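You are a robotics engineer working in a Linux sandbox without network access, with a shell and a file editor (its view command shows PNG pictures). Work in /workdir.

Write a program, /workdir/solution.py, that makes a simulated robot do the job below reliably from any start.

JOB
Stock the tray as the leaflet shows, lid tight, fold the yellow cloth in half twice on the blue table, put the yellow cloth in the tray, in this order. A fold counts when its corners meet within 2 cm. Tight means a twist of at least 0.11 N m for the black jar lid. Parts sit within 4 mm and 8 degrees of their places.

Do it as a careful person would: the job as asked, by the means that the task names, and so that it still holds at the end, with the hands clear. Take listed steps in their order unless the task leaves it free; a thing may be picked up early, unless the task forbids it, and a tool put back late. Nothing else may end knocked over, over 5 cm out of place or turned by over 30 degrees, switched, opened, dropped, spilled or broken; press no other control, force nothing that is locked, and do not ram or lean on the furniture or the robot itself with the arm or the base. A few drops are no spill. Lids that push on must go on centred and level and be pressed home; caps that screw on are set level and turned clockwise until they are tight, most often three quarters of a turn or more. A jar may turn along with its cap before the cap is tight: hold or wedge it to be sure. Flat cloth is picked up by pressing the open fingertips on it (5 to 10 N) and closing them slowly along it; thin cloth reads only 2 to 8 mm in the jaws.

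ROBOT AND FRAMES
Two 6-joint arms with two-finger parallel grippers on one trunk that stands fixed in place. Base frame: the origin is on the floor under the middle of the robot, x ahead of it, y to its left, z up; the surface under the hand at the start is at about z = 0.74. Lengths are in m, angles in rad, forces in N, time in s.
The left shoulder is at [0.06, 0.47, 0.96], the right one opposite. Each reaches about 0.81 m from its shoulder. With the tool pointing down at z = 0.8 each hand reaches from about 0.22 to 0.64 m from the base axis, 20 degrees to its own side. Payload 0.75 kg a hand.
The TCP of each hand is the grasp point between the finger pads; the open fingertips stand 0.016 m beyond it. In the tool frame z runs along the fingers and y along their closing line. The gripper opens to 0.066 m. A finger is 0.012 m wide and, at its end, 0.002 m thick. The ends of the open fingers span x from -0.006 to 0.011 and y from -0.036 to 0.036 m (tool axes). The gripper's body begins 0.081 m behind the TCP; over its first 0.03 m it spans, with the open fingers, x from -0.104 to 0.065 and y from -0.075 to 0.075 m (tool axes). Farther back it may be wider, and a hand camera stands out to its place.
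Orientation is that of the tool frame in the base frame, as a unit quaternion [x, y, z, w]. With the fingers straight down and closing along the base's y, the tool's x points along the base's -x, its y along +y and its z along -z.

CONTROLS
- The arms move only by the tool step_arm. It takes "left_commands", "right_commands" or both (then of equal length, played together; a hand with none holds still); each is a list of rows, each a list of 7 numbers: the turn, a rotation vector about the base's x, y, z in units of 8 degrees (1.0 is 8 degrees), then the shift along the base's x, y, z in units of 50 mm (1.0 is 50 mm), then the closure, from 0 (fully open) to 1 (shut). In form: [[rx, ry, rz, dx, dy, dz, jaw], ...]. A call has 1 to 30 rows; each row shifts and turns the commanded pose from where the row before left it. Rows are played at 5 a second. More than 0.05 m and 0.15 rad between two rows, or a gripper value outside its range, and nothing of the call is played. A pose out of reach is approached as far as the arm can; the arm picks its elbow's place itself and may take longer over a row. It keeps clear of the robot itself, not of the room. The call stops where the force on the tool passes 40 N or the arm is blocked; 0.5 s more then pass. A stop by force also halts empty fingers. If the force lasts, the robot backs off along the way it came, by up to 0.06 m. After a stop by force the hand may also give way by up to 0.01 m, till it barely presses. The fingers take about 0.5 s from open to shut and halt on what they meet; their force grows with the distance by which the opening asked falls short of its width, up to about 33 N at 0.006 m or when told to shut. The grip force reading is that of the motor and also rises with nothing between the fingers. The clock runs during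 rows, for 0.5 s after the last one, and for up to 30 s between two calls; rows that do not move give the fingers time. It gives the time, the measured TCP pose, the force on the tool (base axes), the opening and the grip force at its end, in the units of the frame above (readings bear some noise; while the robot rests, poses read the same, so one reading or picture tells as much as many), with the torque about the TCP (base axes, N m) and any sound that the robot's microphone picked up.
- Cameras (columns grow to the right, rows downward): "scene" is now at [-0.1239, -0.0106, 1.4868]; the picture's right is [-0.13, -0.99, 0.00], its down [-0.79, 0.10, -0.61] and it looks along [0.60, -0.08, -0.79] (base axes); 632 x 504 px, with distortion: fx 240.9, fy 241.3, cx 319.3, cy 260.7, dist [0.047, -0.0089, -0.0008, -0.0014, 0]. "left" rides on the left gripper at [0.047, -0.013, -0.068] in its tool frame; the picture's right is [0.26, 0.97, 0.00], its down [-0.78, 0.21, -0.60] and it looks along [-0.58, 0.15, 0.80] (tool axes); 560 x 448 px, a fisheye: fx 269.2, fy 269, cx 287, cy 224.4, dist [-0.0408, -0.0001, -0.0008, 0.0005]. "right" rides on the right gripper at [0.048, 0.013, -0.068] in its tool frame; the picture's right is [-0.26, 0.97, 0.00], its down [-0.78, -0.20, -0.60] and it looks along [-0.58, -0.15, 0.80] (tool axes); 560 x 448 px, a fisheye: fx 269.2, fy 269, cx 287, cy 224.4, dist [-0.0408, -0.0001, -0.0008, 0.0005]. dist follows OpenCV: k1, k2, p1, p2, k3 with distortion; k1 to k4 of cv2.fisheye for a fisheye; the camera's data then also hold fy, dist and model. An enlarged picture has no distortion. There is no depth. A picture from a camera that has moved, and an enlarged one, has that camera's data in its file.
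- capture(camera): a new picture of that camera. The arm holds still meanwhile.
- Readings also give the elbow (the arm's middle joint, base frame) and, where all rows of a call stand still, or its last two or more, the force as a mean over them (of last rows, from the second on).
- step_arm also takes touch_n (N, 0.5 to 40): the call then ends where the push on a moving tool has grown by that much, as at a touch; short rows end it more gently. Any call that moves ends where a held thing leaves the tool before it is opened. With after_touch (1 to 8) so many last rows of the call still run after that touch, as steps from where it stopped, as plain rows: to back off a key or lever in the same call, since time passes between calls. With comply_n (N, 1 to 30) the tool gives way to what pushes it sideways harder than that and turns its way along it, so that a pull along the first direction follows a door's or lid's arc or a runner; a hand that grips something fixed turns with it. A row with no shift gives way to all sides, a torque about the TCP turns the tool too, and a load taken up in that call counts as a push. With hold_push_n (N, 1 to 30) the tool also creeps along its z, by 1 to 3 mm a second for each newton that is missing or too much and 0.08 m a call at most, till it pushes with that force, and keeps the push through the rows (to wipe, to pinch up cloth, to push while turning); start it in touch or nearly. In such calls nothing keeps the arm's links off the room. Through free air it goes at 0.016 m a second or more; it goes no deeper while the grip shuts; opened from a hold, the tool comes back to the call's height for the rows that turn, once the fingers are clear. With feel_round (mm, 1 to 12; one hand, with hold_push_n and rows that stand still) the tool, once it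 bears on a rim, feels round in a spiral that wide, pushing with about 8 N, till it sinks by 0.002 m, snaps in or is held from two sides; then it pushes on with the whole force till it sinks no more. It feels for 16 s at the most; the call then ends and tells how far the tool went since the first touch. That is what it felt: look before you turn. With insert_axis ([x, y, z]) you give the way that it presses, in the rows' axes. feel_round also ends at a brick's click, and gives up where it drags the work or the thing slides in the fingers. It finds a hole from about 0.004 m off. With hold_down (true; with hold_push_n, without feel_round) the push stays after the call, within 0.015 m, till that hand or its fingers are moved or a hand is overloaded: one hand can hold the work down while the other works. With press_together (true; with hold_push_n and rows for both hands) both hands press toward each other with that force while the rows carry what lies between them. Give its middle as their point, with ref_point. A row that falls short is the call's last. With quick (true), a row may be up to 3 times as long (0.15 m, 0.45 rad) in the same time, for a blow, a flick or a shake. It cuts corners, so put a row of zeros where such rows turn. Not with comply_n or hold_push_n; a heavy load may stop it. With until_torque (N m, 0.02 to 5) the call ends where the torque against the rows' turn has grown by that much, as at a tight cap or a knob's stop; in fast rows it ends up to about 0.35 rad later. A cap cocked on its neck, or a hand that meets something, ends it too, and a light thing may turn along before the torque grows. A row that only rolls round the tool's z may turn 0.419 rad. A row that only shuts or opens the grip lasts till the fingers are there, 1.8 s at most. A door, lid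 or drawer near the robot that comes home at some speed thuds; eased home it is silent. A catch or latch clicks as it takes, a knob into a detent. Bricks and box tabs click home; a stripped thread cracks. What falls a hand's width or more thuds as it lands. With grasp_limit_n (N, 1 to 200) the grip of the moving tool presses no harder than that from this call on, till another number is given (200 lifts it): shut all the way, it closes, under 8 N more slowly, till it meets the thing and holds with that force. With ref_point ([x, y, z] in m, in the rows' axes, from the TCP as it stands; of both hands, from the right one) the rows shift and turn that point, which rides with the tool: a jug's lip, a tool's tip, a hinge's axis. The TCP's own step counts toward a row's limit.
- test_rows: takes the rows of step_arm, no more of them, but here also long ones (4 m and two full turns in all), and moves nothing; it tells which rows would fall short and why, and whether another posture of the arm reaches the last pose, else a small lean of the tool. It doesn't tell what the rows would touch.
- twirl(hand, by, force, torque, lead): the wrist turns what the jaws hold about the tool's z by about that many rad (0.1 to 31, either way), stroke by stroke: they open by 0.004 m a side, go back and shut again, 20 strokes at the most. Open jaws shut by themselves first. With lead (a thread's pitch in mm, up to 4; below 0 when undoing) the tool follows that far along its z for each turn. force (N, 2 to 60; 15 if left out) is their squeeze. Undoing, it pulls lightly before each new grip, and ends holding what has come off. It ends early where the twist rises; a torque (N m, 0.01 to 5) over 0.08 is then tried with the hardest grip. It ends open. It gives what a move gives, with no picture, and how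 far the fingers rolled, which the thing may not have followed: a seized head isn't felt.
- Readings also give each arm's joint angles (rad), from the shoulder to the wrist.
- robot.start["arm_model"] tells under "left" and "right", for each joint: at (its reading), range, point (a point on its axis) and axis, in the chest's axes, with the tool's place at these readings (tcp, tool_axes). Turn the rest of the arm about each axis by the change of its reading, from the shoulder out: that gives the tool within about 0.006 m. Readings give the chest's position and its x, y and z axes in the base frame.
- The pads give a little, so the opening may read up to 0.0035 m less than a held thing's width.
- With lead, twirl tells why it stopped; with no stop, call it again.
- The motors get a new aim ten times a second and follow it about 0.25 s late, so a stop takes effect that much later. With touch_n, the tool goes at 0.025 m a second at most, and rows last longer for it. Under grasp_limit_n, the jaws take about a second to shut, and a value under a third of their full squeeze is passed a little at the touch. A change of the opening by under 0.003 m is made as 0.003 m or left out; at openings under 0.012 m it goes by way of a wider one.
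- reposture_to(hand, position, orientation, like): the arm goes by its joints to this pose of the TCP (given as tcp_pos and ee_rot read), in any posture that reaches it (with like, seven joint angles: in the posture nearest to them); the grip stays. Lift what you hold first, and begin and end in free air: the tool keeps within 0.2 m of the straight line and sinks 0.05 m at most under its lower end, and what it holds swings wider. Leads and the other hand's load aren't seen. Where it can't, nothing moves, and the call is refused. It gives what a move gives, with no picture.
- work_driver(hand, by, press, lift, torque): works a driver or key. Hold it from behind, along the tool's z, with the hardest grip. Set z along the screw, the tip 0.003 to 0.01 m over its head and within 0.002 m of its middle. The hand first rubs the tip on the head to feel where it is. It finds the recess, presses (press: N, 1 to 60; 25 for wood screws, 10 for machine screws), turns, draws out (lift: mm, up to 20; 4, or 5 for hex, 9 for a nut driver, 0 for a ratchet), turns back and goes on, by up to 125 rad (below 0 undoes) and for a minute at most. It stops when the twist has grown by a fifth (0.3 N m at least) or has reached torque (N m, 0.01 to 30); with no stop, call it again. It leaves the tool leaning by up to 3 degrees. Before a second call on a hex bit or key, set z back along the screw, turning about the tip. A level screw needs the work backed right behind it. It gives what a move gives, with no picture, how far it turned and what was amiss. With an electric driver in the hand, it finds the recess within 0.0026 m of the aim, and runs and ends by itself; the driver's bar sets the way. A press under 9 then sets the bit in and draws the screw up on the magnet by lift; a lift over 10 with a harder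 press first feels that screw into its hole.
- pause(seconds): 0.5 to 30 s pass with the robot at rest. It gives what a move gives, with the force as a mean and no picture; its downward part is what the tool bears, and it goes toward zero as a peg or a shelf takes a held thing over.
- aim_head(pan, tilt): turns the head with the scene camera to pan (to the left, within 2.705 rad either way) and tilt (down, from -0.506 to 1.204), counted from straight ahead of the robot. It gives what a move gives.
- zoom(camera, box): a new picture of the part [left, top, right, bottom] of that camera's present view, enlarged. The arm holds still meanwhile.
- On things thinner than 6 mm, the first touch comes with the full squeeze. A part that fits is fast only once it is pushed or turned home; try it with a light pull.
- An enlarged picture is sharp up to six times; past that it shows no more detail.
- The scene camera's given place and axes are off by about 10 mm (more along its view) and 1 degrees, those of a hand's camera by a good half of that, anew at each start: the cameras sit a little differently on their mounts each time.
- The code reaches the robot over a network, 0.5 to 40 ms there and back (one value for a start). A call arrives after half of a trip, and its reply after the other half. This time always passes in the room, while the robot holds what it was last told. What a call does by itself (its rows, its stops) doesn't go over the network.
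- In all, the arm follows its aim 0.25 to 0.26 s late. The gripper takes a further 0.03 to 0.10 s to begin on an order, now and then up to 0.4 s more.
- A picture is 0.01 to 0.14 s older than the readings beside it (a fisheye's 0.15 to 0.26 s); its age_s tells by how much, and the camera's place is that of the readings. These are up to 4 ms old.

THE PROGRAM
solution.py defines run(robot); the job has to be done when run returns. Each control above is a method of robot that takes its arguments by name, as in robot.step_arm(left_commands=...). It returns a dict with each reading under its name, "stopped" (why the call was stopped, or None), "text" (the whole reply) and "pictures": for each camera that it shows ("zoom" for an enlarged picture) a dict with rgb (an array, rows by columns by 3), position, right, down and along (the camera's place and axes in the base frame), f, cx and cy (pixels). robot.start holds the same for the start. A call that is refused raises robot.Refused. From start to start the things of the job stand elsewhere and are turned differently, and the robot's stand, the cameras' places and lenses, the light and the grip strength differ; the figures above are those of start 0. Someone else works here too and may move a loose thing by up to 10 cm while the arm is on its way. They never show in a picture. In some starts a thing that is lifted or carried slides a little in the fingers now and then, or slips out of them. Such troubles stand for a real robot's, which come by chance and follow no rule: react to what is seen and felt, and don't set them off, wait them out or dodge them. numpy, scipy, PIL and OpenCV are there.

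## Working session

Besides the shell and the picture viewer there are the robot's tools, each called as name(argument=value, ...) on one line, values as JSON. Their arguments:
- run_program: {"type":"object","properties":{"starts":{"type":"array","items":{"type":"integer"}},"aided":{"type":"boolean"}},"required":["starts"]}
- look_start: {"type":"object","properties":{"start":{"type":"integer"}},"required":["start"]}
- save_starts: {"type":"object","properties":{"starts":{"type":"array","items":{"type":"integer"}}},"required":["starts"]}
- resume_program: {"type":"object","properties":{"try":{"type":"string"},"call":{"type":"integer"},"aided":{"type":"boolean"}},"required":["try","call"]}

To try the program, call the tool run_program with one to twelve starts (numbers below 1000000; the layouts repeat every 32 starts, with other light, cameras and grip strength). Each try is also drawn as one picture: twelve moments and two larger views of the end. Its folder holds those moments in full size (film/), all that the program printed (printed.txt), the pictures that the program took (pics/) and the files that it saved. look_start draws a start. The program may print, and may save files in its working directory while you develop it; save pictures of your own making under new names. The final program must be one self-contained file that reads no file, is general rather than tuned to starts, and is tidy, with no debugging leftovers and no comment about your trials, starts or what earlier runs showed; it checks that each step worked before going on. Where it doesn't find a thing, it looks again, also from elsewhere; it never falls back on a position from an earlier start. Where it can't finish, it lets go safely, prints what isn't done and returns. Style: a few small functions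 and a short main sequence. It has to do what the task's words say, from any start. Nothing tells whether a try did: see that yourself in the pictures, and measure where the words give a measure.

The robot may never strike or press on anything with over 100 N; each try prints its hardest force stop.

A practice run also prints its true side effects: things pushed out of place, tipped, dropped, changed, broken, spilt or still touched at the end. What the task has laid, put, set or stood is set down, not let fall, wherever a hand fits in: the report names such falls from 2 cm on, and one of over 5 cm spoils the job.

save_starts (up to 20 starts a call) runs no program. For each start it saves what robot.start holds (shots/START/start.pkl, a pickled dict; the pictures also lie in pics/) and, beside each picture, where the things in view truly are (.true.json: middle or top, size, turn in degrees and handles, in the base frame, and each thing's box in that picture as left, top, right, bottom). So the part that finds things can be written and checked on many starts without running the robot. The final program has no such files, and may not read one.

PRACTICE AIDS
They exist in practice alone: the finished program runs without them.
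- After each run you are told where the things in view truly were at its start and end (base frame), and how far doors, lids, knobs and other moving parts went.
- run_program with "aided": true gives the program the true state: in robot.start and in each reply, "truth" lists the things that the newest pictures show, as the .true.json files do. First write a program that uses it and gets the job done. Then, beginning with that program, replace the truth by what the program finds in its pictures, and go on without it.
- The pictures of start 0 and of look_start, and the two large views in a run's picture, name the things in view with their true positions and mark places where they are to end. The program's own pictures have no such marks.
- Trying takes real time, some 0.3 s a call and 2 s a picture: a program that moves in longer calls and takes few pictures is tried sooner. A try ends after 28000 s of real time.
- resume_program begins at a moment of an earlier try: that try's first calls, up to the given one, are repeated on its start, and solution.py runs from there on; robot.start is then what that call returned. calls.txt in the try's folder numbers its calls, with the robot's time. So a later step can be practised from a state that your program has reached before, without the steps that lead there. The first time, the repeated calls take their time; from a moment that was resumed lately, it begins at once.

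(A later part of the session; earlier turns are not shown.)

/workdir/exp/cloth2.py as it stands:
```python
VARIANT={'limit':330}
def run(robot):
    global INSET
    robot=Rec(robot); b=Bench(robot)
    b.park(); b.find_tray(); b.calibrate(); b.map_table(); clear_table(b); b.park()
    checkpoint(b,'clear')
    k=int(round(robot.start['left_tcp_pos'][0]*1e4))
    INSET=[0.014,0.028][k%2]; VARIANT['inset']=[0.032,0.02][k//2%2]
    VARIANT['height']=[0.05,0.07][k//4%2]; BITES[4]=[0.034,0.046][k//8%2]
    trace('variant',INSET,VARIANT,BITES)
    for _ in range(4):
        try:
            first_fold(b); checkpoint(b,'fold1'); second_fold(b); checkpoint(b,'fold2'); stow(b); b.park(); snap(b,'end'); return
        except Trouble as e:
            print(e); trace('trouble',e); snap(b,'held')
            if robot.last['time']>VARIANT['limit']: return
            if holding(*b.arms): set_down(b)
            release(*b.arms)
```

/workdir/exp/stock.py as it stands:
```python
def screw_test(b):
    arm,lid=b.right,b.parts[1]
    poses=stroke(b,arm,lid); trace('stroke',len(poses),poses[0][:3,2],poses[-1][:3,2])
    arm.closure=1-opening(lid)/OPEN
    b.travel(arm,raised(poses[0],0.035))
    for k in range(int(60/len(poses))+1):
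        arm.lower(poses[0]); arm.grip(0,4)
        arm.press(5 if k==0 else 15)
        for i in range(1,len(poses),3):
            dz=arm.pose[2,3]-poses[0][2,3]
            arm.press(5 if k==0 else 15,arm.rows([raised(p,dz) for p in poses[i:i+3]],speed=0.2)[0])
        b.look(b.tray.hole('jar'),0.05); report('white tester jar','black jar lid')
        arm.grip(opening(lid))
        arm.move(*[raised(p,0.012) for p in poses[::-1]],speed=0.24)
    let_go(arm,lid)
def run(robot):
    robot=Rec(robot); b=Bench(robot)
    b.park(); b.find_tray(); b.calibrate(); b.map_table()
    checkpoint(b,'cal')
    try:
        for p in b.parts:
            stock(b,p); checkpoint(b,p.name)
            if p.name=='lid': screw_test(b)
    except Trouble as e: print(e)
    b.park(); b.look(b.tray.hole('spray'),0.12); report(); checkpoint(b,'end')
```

```bash
cd /workdir && wc -l src/*.py dev/harness.py exp/cloth2.py exp/stock.py && cat src/80_cloth.py
```

```text
   93 src/10_geometry.py
  138 src/20_view.py
  241 src/30_arm.py
   80 src/40_tray.py
  147 src/50_parts.py
  202 src/60_bench.py
  214 src/70_stock.py
  102 src/80_cloth.py
  307 src/85_handling.py
  101 dev/harness.py
   18 exp/cloth2.py
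   25 exp/stock.py
 1668 total
# ---------------------------------------------------------------- seeing the cloth

SIDE, THICK = 0.32, 0.002  # of the square cloth
INSET = 0.011  # how far from a corner its edge is pinched

Spot = namedtuple("Spot", "at out rim")  # a place on the rim, the way out of the cloth, and the rim round it
Tip = namedtuple("Tip", "at sides doubt")  # the doubt is under 1.5 for a true corner lying flat
End = namedtuple("End", "pose width flaw")  # x points out of the middle of a square end; how far it is from square


class Outline:
    """The cloth's outline on the table in one picture."""

    def __init__(self, bench, view, centre=(0.53, 0.1), radius=0.46, height=THICK):
        grid = plane_grid(np.subtract(centre[:2], radius), np.add(centre[:2], radius), 0.001, TABLE + height)
        pixels = view.project(grid)
        rgb = sample(view.smooth, pixels)
        yellow = (rgb[..., 0] + rgb[..., 1] - 2 * rgb[..., 2]) / (rgb.sum(-1) + 15) > 0.17
        shown = view.contains(pixels) & bench.on_table(grid, 0.002) & ~bench.tray.covers(grid - (0.012, 0, 0), 0.014)
        yellow = cv2.morphologyEx(np.uint8(yellow & shown & (rgb.sum(-1) > 75)), cv2.MORPH_OPEN, np.ones((2, 2)), anchor=(0, 0))
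        rims = cv2.findContours(largest(yellow > 0), cv2.RETR_EXTERNAL, cv2.CHAIN_APPROX_NONE)[0]
        if not rims or len(rims[0]) < 100:
            raise Trouble("the cloth was not found")
        j, i = rims[0][:, 0].T
        self.share, self.centre = cv2.contourArea(rims[0]) / 1e6 / SIDE ** 2, grid[i, j].mean(0)
        free = cv2.erode(np.uint8(shown), np.ones((5, 5)), borderValue=0)[i, j] & ~view.hidden(grid[i, j])
        along = np.cumsum(np.r_[0, length(np.diff(cv2.blur(grid[i, j], (1, 5)), axis=0))])
        even = np.searchsorted(along, np.arange(0, along[-1], 0.001))
        self.points, self.free, self.view = grid[i, j][even], free[even] > 0, view

    def tips(self):
        """The outline's pointed places."""
        points = self.points
        before, after = np.roll(points, 12, 0) - points, np.roll(points, -12, 0) - points
        sharp = (unit(before) * unit(after)).sum(1)
        peaks = sharp == np.max([np.roll(sharp, k) for k in range(-10, 11)], 0)
        for k in np.flatnonzero(peaks & (sharp > -0.7) & (np.cross(before, after)[:, 2] < 0)):
            arms = [(k + way * np.arange(4, 24)) % len(points) for way in (1, -1)]
            if self.free[np.concatenate(arms)].all():
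                middles = np.array([points[arm].mean(0) for arm in arms])
                sides = unit([np.linspace(-1, 1, len(arm)) @ (points[arm] - points[k]) for arm in arms])
                bent = max(np.cross(points[arm] - middle, side)[:, 2].std() for arm, middle, side in zip(arms, middles, sides))
                meet = middles[0] + sides[0] * np.linalg.lstsq(sides.T * [1, -1], middles[1] - middles[0], rcond=None)[0][0]
                blunt, angle = length(points - meet).min(), np.degrees(np.arccos(np.clip(sides[0] @ sides[1], -1, 1)))
                at = meet if blunt < 0.003 else points[k]
                doubt = max(blunt + 2 * bent - 0.003, 0) / 0.002 + abs(angle - 90) / 10 + self.creases(at, sides)
                yield Tip(at, sides, doubt)

    def creases(self, at, sides):
        """How strongly shadows of folds or other layers show just inside a tip."""
        patch = at + plane_grid((0.004, 0.004), (0.036, 0.036), 0.001, 0)[..., :2] @ sides
        shade = np.log(blur(sample(self.view.rgb, self.view.project(patch))[..., :2].sum(-1), 1.5) + 1)
        return np.clip((np.percentile(np.hypot(*np.gradient(shade)), 95) - 0.01) / 0.015, 0, 2.5)

    def spot(self, at, out):
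        return Spot(at, out, self.points[length(self.points - at) < 0.045][::3])

    def spots(self, tip):
        """The two places beside a tip where the fingers can close along one of its sides."""
        wide = max(abs(np.cross(*tip.sides)[2]), 0.6)
        return [self.spot(tip.at + INSET / wide * edge, -side) for edge, side in (tip.sides, tip.sides[::-1])]

    def on_end(self, end, side, inset):
        """The place on a square end this far from its left (1) or right (-1) corner, as seen from outside."""
        return self.spot(apply(end.pose, (0, side * (inset - end.width / 2), 0)), end.pose[:3, 0])

    def beside(self, tip, far):
        """The two places on the rim this far from a tip."""
        k = length(self.points - tip.at).argmin()
        runs = [self.points[(k + round(way * far * 1000) + np.array([-15, 0, 15])) % len(self.points)] for way in (1, -1)]
        return [self.spot(at, unit(np.cross(after - before, UP))) for before, at, after in runs]

    def bulge(self, start, end):
        """How far the rim keeps from the straight line between two of its places."""
        return cKDTree(self.points).query(np.linspace(start, end, 12)[2:-2])[0].max()

    def shift_of(self, spot):
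        """How far the rim round a spot has to be shifted to lie on this outline, and how well it then does."""
        shifts = plane_grid((-0.03, -0.03), (0.03, 0.03), 0.001, 0).reshape(-1, 3)
        misses = np.minimum(cKDTree(self.points).query(spot.rim + shifts[:, None])[0], 0.006).mean(1)
        best = (misses + 0.04 * length(shifts)).argmin()
        return shifts[best], misses[best]

    def end(self, out, depth=0.1):
        """The best fit of a square end that faces about this way."""
        fits = []
        for turn in np.radians(bearing(out) + np.arange(-40, 40.1, 0.5)):
            x, y, _ = apply(frame(turn=-turn * UP), self.points).T
            x, y = x[x > x.max() - depth], y[x > x.max() - depth]
            front, left, right = (np.median(v[v > v.max() - 0.015]) for v in (x, y, -y))
            misses = np.abs([x - front, y - left, y + right]).min(0)
            pose = frame(turn=turn * UP) @ frame((front, (left - right) / 2, self.centre[2]))
            fits.append((np.minimum(misses, 0.008).mean(), pose, left + right))
        _, pose, width = min(fits, key=lambda fit: fit[0])
        edge = apply(pose, np.linspace(-0.5, 0.5, 30)[:, None] * (0, width, 0))
        return End(pose, width, cKDTree(self.points).query(edge)[0].max())


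def see_cloth(bench, layers=1):
    return Outline(bench, bench.look(bench.spot(0.2, 0.3), 0.33), height=THICK * layers)
```

```bash
cd /workdir && cat src/85_handling.py exp/cloth2.py
```

```text
# ---------------------------------------------------------------- handling the cloth

TIPS = np.array([0.002, 0, 0.016])  # the fingertips in tool axes
BITES = {1: 0.03, 2: 0.036, 4: 0.044}  # by layers: how far onto the cloth the inner finger is set
CREASE = 0.012  # how much of a bite stays in the crease when the fingers let go

Pick = namedtuple("Pick", "cost spot pose")


def fingertips(arm):
    return apply(arm.pose, TIPS)


def level(point, height=0.0):
    return np.r_[point[:2], TABLE + height]


def holding(*arms):
    return all(arm.closure == 1 and arm.width > 0.0008 for arm in arms)


def heading_of(arm, turn=0.0):
    """The hand's heading after turning it by some degrees, as far as its wrist can roll all over the table."""
    ahead = bearing(arm.pose[:3, 3] - arm.shoulder)
    heading = ahead + wrapped(bearing(np.cross(arm.pose[:3, 1], UP)) - ahead) + turn
    return np.clip(heading, -130 - 35 * arm.sign, 130 - 35 * arm.sign)


def reaching(arm, grip):
    """Tool pose for this pose of the fingertips, tilted outward as far as the reach needs."""
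    axis = unit(np.cross(grip[:3, 3] - arm.shoulder, UP))
    poses = [nudged(grip, np.r_[0, 0, 0, np.radians(tilt) * axis]) @ frame(-TIPS) for tilt in range(0, 75, 3)]
    return next((pose for pose in poses if arm.stretch(pose) < REACH - 0.018), poses[-1])


def carry(grips, way, speed=0.2):
    """Take the cloth through the poses of the way, in which `grips` gives each hand's fingertips."""
    together({arm: [reaching(arm, pose @ grip) for pose in way] for arm, grip in grips.items()}, speed)
    if not holding(*grips) or any(length(fingertips(arm) - (way[-1] @ grip)[:3, 3]) > 0.025 for arm, grip in grips.items()):
        raise Trouble("the cloth could not be carried")


def draw_along(arm, points, turn=0.0, speed=0.2):
    carry({arm: tool((0, 0, 0), heading_of(arm, turn))}, [frame(point) for point in points], speed)


def pinching(bench, arm, spot, layers, heading, lean, things):
    """A way to close the fingers over the rim, the outer one on the table."""
    span, rise = BITES[layers] + 0.008, THICK * (layers - 0.4)
    centre = frame(level(spot.at + (0.008 - span / 2) * spot.out, rise / 2), rise / span * np.cross(UP, spot.out))
    toe = TIPS + (np.clip(lean / 800, -0.006, 0.007), 0, 0)  # a leaning finger stands on its corner
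    pose = centre @ tool((0, 0, 0), heading, lean) @ frame(-toe)
    roll = abs(wrapped(heading - bearing(spot.at - arm.shoulder))) / 90
    cost = effort(arm, pose, span, things) if bench.on_table(spot.at + 0.008 * spot.out) else np.inf
    return Pick(cost + abs(lean) / 12 + roll ** 2, spot, pose)


def best_pinching(bench, arm, spots):
    things, best = bench.obstacles(), Pick(np.inf, None, None)
    for lean in (0, 10, 20, -10, -20, 28, 36):
        for spot in spots if abs(lean) / 12 < best.cost else ():
            picks = [pinching(bench, arm, spot, 1, bearing(spot.out) + turn, lean, things) for turn in (90, -90)]
            best = min(best, *picks, key=lambda pick: pick.cost)
    return best


def sweep(picks):
    """Bear down on the open fingertips and close them, the inner finger keeping its place."""
    down = unit(sum(arm.way(-UP) for arm in picks)).tolist()
    play_both({arm: arm.rest(5) for arm in picks}, hold_push_n=7, insert_axis=down)
    rows = {}
    for arm, pick in picks.items():
        step, arm.bite = arm.nudge(-pick.spot.out * (arm.width / 2 + 0.004) / 6)[:6], arm.width - 0.008
        closures, arm.closure, arm.drive[1] = np.linspace(arm.closure, 1, 7)[1:], 1.0, 1
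        rows[arm] = [step + [float(closure)] for closure in closures] + arm.rest(3)
    before = {arm: fingertips(arm) for arm in picks}  #DEV
    play_both(rows, hold_push_n=7, insert_axis=down)
    for arm, pick in picks.items(): trace("sweep", arm.side, arm.width, "lag", round(1000 * (arm.bite / 2 + 0.004 + (fingertips(arm) - before[arm]) @ pick.spot.out), 1), "off", np.round(1000 * (before[arm] - apply(pick.pose, TIPS)), 1), arm.force)  #DEV
    together({arm: [raised(arm.pose, 0.008)] for arm in picks}, 0.1)


def pinch(bench, picks, layers=1):
    """Pinch the cloth up with one or both hands, where their cameras find the spots; gives whether they hold it."""
    if any(pick.cost == np.inf for pick in picks.values()):
        return False
    for arm, pick in picks.items():
        arm.closure = 1 - (BITES[layers] + 0.008) / OPEN
        bench.travel(arm, arm.within_reach(pick.pose @ frame((0, 0, -0.09))))
        shift, miss = Outline(bench, arm.look(), pick.spot.at, 0.1, THICK * layers).shift_of(pick.spot)
        trace("spot", arm.side, pick.spot.at, np.round(shift * 1000), round(miss * 1000, 1))  #DEV
        picks[arm] = pick._replace(pose=shifted(pick.pose, shift))
        arm.move(raised(picks[arm].pose, 0.03))
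        arm.lower(raised(picks[arm].pose, 0.005))
    sweep(picks)
    # a loop with a flat top keeps the fingers apart and lets its inner layer go: take a deeper bite
    again = {arm: pick for arm, pick in picks.items() if layers == 2 and arm.width > 0.006 or not holding(arm)}
    for arm, pick in again.items():
        arm.grip(BITES[layers] + 0.016)
        arm.move(raised(shifted(pick.pose, -0.004 * pick.spot.out), 0.005), speed=0.08)
    if again:
        sweep(again)
    for arm, pick in picks.items(): arm.look(); trace("pinch", arm.side, pick.spot.at, round(bearing(pick.spot.out)), np.round(pick.pose[:3, 2], 2), "width", arm.width, "again" if arm in again else "", "tips", fingertips(arm), "truth", cloth_truth(arm))  #DEV
    return holding(*picks)


def release(*arms):
    for arm in arms:
        arm.closure = 1 - 0.05 / OPEN
    together({arm: [arm.pose] * 4 + [arm.within_reach(arm.pose @ frame((0, 0, -up))) for up in (0.04, 0.1)] for arm in arms}, 0.12)


def put_down(bench):
    """Whatever the hands still hold of the cloth, lay it on the free table."""
    for arm in bench.arms[::-1]:
        if holding(arm) and not (arm is bench.right and holding(bench.left)):
            way = [level(fingertips(arm), 0.4), bench.spot(0.12, 0.15, 0.4), bench.spot(0.25, 0.22 + 0.1 * arm.sign, 0.04)]
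            together({arm: [reaching(arm, tool(point, heading_of(arm))) for point in way]})
        release(arm)
        bench.park(arm)


def aside(bench, y, least):
    """How far from the tray to work so as to be at this y between the arms, but at least so far."""
    return max(y - bench.spot(0, 0)[1], least)


def lay_out(bench, span, margin, drop, leans=(0, 0)):
    """Let the cloth hang from both hands by this drop, and draw its lower part over the near edge onto the table.

    The hands are `span` apart, the right one `margin` from the tray. Gives their grips, in the table's axes."""
    left, right = map(fingertips, bench.arms)
    yaw = bearing(bench.desk[:3, 0])
    turn = wrapped(yaw + 90 - bearing(left - right))
    grips = {arm: tool((0, arm.sign * span / 2, 0), heading_of(arm, turn) - yaw, lean) for arm, lean in zip(bench.arms, leans)}
    start, y = level((left + right) / 2, 0.14), margin + span / 2
    lift = bench.spot(0.07, y, drop + 0.05) - start
    hang = [frame(start + part * lift, np.radians(yaw - turn + part * turn) * UP) for part in np.linspace(0, 1, 5)]
    way = [frame(bench.spot(x, y, z), np.radians(yaw) * UP) for x, z in (
        (-0.03, drop + 0.03), (-0.03, drop - 0.05), (0.1, drop - 0.09), (drop - 0.025, 0.11))]
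    trace("apart", length(left - right), span, round(turn))  #DEV
    carry(grips, hang + way[:1])
    snap(bench, "lay")  #DEV
    carry(grips, way[1:], 0.12)
    snap(bench, "lay")  #DEV
    return grips


def set_down(bench):
    """Draw the cloth out to its end, lower it as far as there is room for the hands, and open the right one."""
    things, paths = bench.obstacles(), {}
    for arm in bench.arms:
        poses = [reaching(arm, tool(level(fingertips(arm) + (0.12 - z) * 0.7 * bench.desk[:3, 0], z), heading_of(arm)))
                 for z in np.arange(0.02, 0.1, 0.01)]
        paths[arm] = [next((pose for pose in poses if clearance(pose, 0.05, things) > 0.008), arm.pose)]
    together(paths, 0.12)
    release(bench.right)


# ---------------------------------------------------------------- spreading the cloth

def shake_out(bench, anchor):
    """Lift the cloth by a tip with the left hand, let it hang, and draw it out on the table, keeping hold.

    What lies farthest from where it was held before (the anchor) is likely to be a corner. Gives the tip's doubt."""
    arm, way, outline = bench.left, unit(bench.spot(0.3, 0.4) - bench.spot(0, 0)), see_cloth(bench)
    tips, choices = list(outline.tips()), []
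    fars = [0.2 if anchor is None else length(tip.at - anchor) for tip in tips]
    for tip, far in zip(tips, fars):
        pick = best_pinching(bench, arm, outline.spots(tip))
        doubt = min(tip.doubt, 1) if far > max(0.25, max(fars) - 0.02) else tip.doubt + 1
        choices.append((pick.cost / 4 + doubt + 5 * (far < 0.12), doubt, pick))
    for _, doubt, pick in sorted(choices, key=lambda c: c[0])[:4]:
        if pinch(bench, {arm: pick}):
            start = bench.spot(0.03, aside(bench, -0.135, 0.02))
            draw_along(arm, [level(fingertips(arm), 0.04), level((pick.spot.at + outline.centre) / 2, 0.25)])
            path = [(0.12, 0.48), (0, 0.48), (0.03, 0.44), (0.13, 0.39), (0.29, 0.23), (0.445, 0.04), (0.465, 0.02)]
            turn = wrapped(2 * (bearing(way) - bearing(pick.spot.out))) / 2
            draw_along(arm, [level(start + far * way, z) for far, z in path], turn, 0.17)
            return doubt
    raise Trouble("the cloth could not be picked up")


def best_chord(bench, outline, anchor):
    """The picks by which the cloth is likeliest to hang open, with none for the left hand if it keeps its anchor.

    Gives them with the doubts that the left and the right one are at corners, or None if no pair will do."""
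    left, right = bench.arms
    tips, weight, best = list(outline.tips()), np.clip(3 * (1 - outline.share), 0.3, 1.5), (11, None)
    lefts = [({left: best_pinching(bench, left, outline.spots(tip))}, tip) for tip in tips] + [({}, anchor)] * bool(anchor)
    for tip in tips:
        pick = best_pinching(bench, right, outline.spots(tip))
        for picks, other in lefts:
            chord = other.at - tip.at
            far, doubts = length(chord), min(tip.doubt, 3) + min(other.doubt, 3)
            if far > 0.35 and other is anchor and outline.share < 0.7:  # opposite corners would fold it in two
                side = best_pinching(bench, right, outline.beside(tip, 0.09))
                best = min(best, (side.cost / 4 + doubts + 2, ({right: side}, other.doubt, 3)), key=lambda b: b[0])
            if 0.18 < far < 0.35 and chord @ bench.desk[:3, 1] > -0.05:
                cost = pick.cost / 4 + sum(p.cost / 4 + 1.5 for p in picks.values()) + weight * doubts
                cost += abs(far - 0.305) / 0.04 + outline.bulge(tip.at, other.at) / 0.01 + 4 * (far < 0.29 and outline.share > 0.6)
                best = min(best, (cost, ({**picks, right: pick}, other.doubt, tip.doubt)), key=lambda b: b[0])
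    trace("chord", round(best[0], 1), best[1] and [p.spot.at for p in best[1][0].values()], best[1] and best[1][1:])  #DEV
    return best[1]


def free_edge(bench, outline):
    """The picks at the two ends of the cloth's near edge, if that lies flat, whole and within reach."""
    end = outline.end(-bench.desk[:3, 0], 0.06)
    trace("step", round(outline.share, 2), "end", round(end.width, 3), round(end.flaw, 3), round(bearing(end.pose[:3, 0])))  #DEV
    if outline.share > 0.6 and abs(end.width - SIDE) < 0.02 and end.flaw < 0.02:
        picks = {arm: best_pinching(bench, arm, [outline.on_end(end, arm.sign, INSET)]) for arm in bench.arms}
        return picks if all(pick.cost < np.inf for pick in picks.values()) else None


def spread(bench):
    """Open the cloth out until one of its edges lies free towards the robot; gives the picks at its two ends."""
    left, right, doubt, lays = *bench.arms, 3, 0
    for _ in range(16):
        bench.park(*[arm for arm in bench.arms if not holding(arm)])
        outline, anchor = see_cloth(bench), Tip(level(fingertips(left)), None, doubt) if holding(left) else None
        snap(bench, "spread", outline)  #DEV
        edge = free_edge(bench, outline)
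        chord = best_chord(bench, outline, anchor) if not edge and lays < 4 else None
        if anchor and (not chord or left in chord[0]):
            release(left)
        if edge:
            return edge
        if not chord:
            bench.park()
            doubt, lays = shake_out(bench, anchor and anchor.at), 0
        elif pinch(bench, chord[0]):
            span = min(length(fingertips(left) - fingertips(right)), 0.34)
            margin, drop = (0.05, 0.29) if chord[2] < 2 or outline.share > 0.7 else (0.1, 0.26)
            lay_out(bench, span, aside(bench, -0.11, margin), drop)
            set_down(bench)
            doubt, lays = chord[1] + 0.5, lays + 1
        else:
            release(*chord[0])
            lays += 0.5
    raise Trouble("the cloth could not be spread out")


# ---------------------------------------------------------------- folding the cloth

def fold(bench, picks, layers, insets, y, leans=(0, 0)):
    """Take an end by its corners, lay the cloth out from the near edge, and bring that end back onto the other."""
    if not pinch(bench, picks, layers):
        raise Trouble("the cloth could not be picked up")
    span = min(length(fingertips(bench.left) - fingertips(bench.right)) + 0.004, SIDE / layers - sum(insets))
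    grips = lay_out(bench, span, aside(bench, y, 0.035 + insets[1]), SIDE - BITES[layers], leans)
    end = see_cloth(bench, layers).end(-bench.desk[:3, 0])
    held = (fingertips(bench.left) + fingertips(bench.right)) / 2
    behind = -apply(inv(end.pose), held)[0]
    trace("trailing", layers, round(end.width, 3), round(end.flaw, 3), round(bearing(end.pose[:3, 0])), round(behind, 3))  #DEV
    if abs(end.width - SIDE / layers) > 0.02 or end.flaw > 0.022 or behind < 0.18:
        raise Trouble("the cloth did not lie flat")
    goal = end.pose @ frame((CREASE - BITES[layers], (insets[0] - insets[1]) / 2, 0), np.pi * UP)
    way = [frame(level(held + part * (goal[:3, 3] - held), z), turn_of(goal))
           for part, z in ((0.35, 0.115), (0.78, 0.065), (1, 0.004 + 0.004 * layers))]
    carry({arm: shifted(grip, (arm.bite - BITES[layers], 0, 0)) for arm, grip in grips.items()}, way, 0.1)
    snap(bench, "held")  #DEV
    release(*grips)


def first_fold(bench):
    fold(bench, spread(bench), 1, (INSET, INSET), -0.05)


def second_fold(bench):
    bench.park()
    outline = see_cloth(bench, 2)
    snap(bench, "fold1", outline)  #DEV
    end, things = outline.end(-bench.desk[:3, 1]), bench.obstacles()
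    trace("end", round(end.width, 3), round(end.flaw, 3), round(bearing(end.pose[:3, 0])), round(outline.share, 3))  #DEV
    insets, ways = (VARIANT["inset"], 0.009), {}
    for leans in ((36, -10), (39, -6), (40, -1)):  # side by side, the near hand has to lean away from the far one
        ways[leans] = {arm: pinching(bench, arm, outline.on_end(end, arm.sign, inset), 2, bearing(end.pose[:3, 0]) + 90, lean, things)
                       for arm, inset, lean in zip(bench.arms, insets, leans)}
    leans = min(ways, key=lambda leans: sum(pick.cost for pick in ways[leans].values()))
    trace("costs", leans, [[round(p.cost, 1) for p in picks.values()] for picks in ways.values()])  #DEV
    fold(bench, ways[leans], 2, insets, -0.11, leans)


def stow(bench):
    """Draw the folded cloth by its outer spine round and over the tray's wall, so that its layers stay flat."""
    arm = bench.right
    bench.park()
    outline = see_cloth(bench, 4)
    snap(bench, "fold2", outline)  #DEV
    end = outline.end(bench.desk[:3, 0])
    trace("end", round(end.width, 3), round(end.flaw, 3), round(bearing(end.pose[:3, 0])), round(outline.share, 3))  #DEV
    spot = outline.on_end(end, 1, end.width / 2)
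    if not pinch(bench, {arm: pinching(bench, arm, spot, 4, bearing(spot.out) + 90, 12, bench.obstacles())}, 4):
        raise Trouble("the folded cloth could not be picked up")
    well, height = bench.tray.pose @ frame((*Tray.WELL, 0)), VARIANT["height"]
    middle = inv(well) @ end.pose @ frame((-SIDE / 4, 0, 0))
    (x, y, _), yaw = middle[:3, 3], turn_of(middle)[2]
    way = [frame((x - x * np.sin(a), y + x - x * np.cos(a), height), (yaw * (1 - a / 1.57) - a) * UP) for a in np.linspace(0, 1.57, 6)]
    way += [frame((0, y, z), -1.57 * UP) for y, z in ((0.03, height), (-0.005, 0.02))]
    grip = tool((SIDE / 4 - arm.bite, 0, 0), 90, 12)
    carry({arm: grip}, [well @ pose for pose in way[:6]], 0.08)
    snap(bench, "hang")  #DEV
    carry({arm: grip}, [well @ pose for pose in way[6:]], 0.08)
    snap(bench, "hang")  #DEV
    release(arm)


VARIANT={'limit':330}
def run(robot):
    global INSET
    robot=Rec(robot); b=Bench(robot)
    b.park(); b.find_tray(); b.calibrate(); b.map_table(); clear_table(b); b.park()
    checkpoint(b,'clear')
    k=int(round(robot.start['left_tcp_pos'][0]*1e4))
    INSET=[0.014,0.028][k%2]; VARIANT['inset']=[0.032,0.02][k//2%2]
    VARIANT['height']=[0.05,0.07][k//4%2]; BITES[4]=[0.034,0.046][k//8%2]
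    trace('variant',INSET,VARIANT,BITES)
    for _ in range(4):
        try:
            first_fold(b); checkpoint(b,'fold1'); second_fold(b); checkpoint(b,'fold2'); stow(b); b.park(); snap(b,'end'); return
        except Trouble as e:
            print(e); trace('trouble',e); snap(b,'held')
            if robot.last['time']>VARIANT['limit']: return
            if holding(*b.arms): set_down(b)
            release(*b.arms)
```

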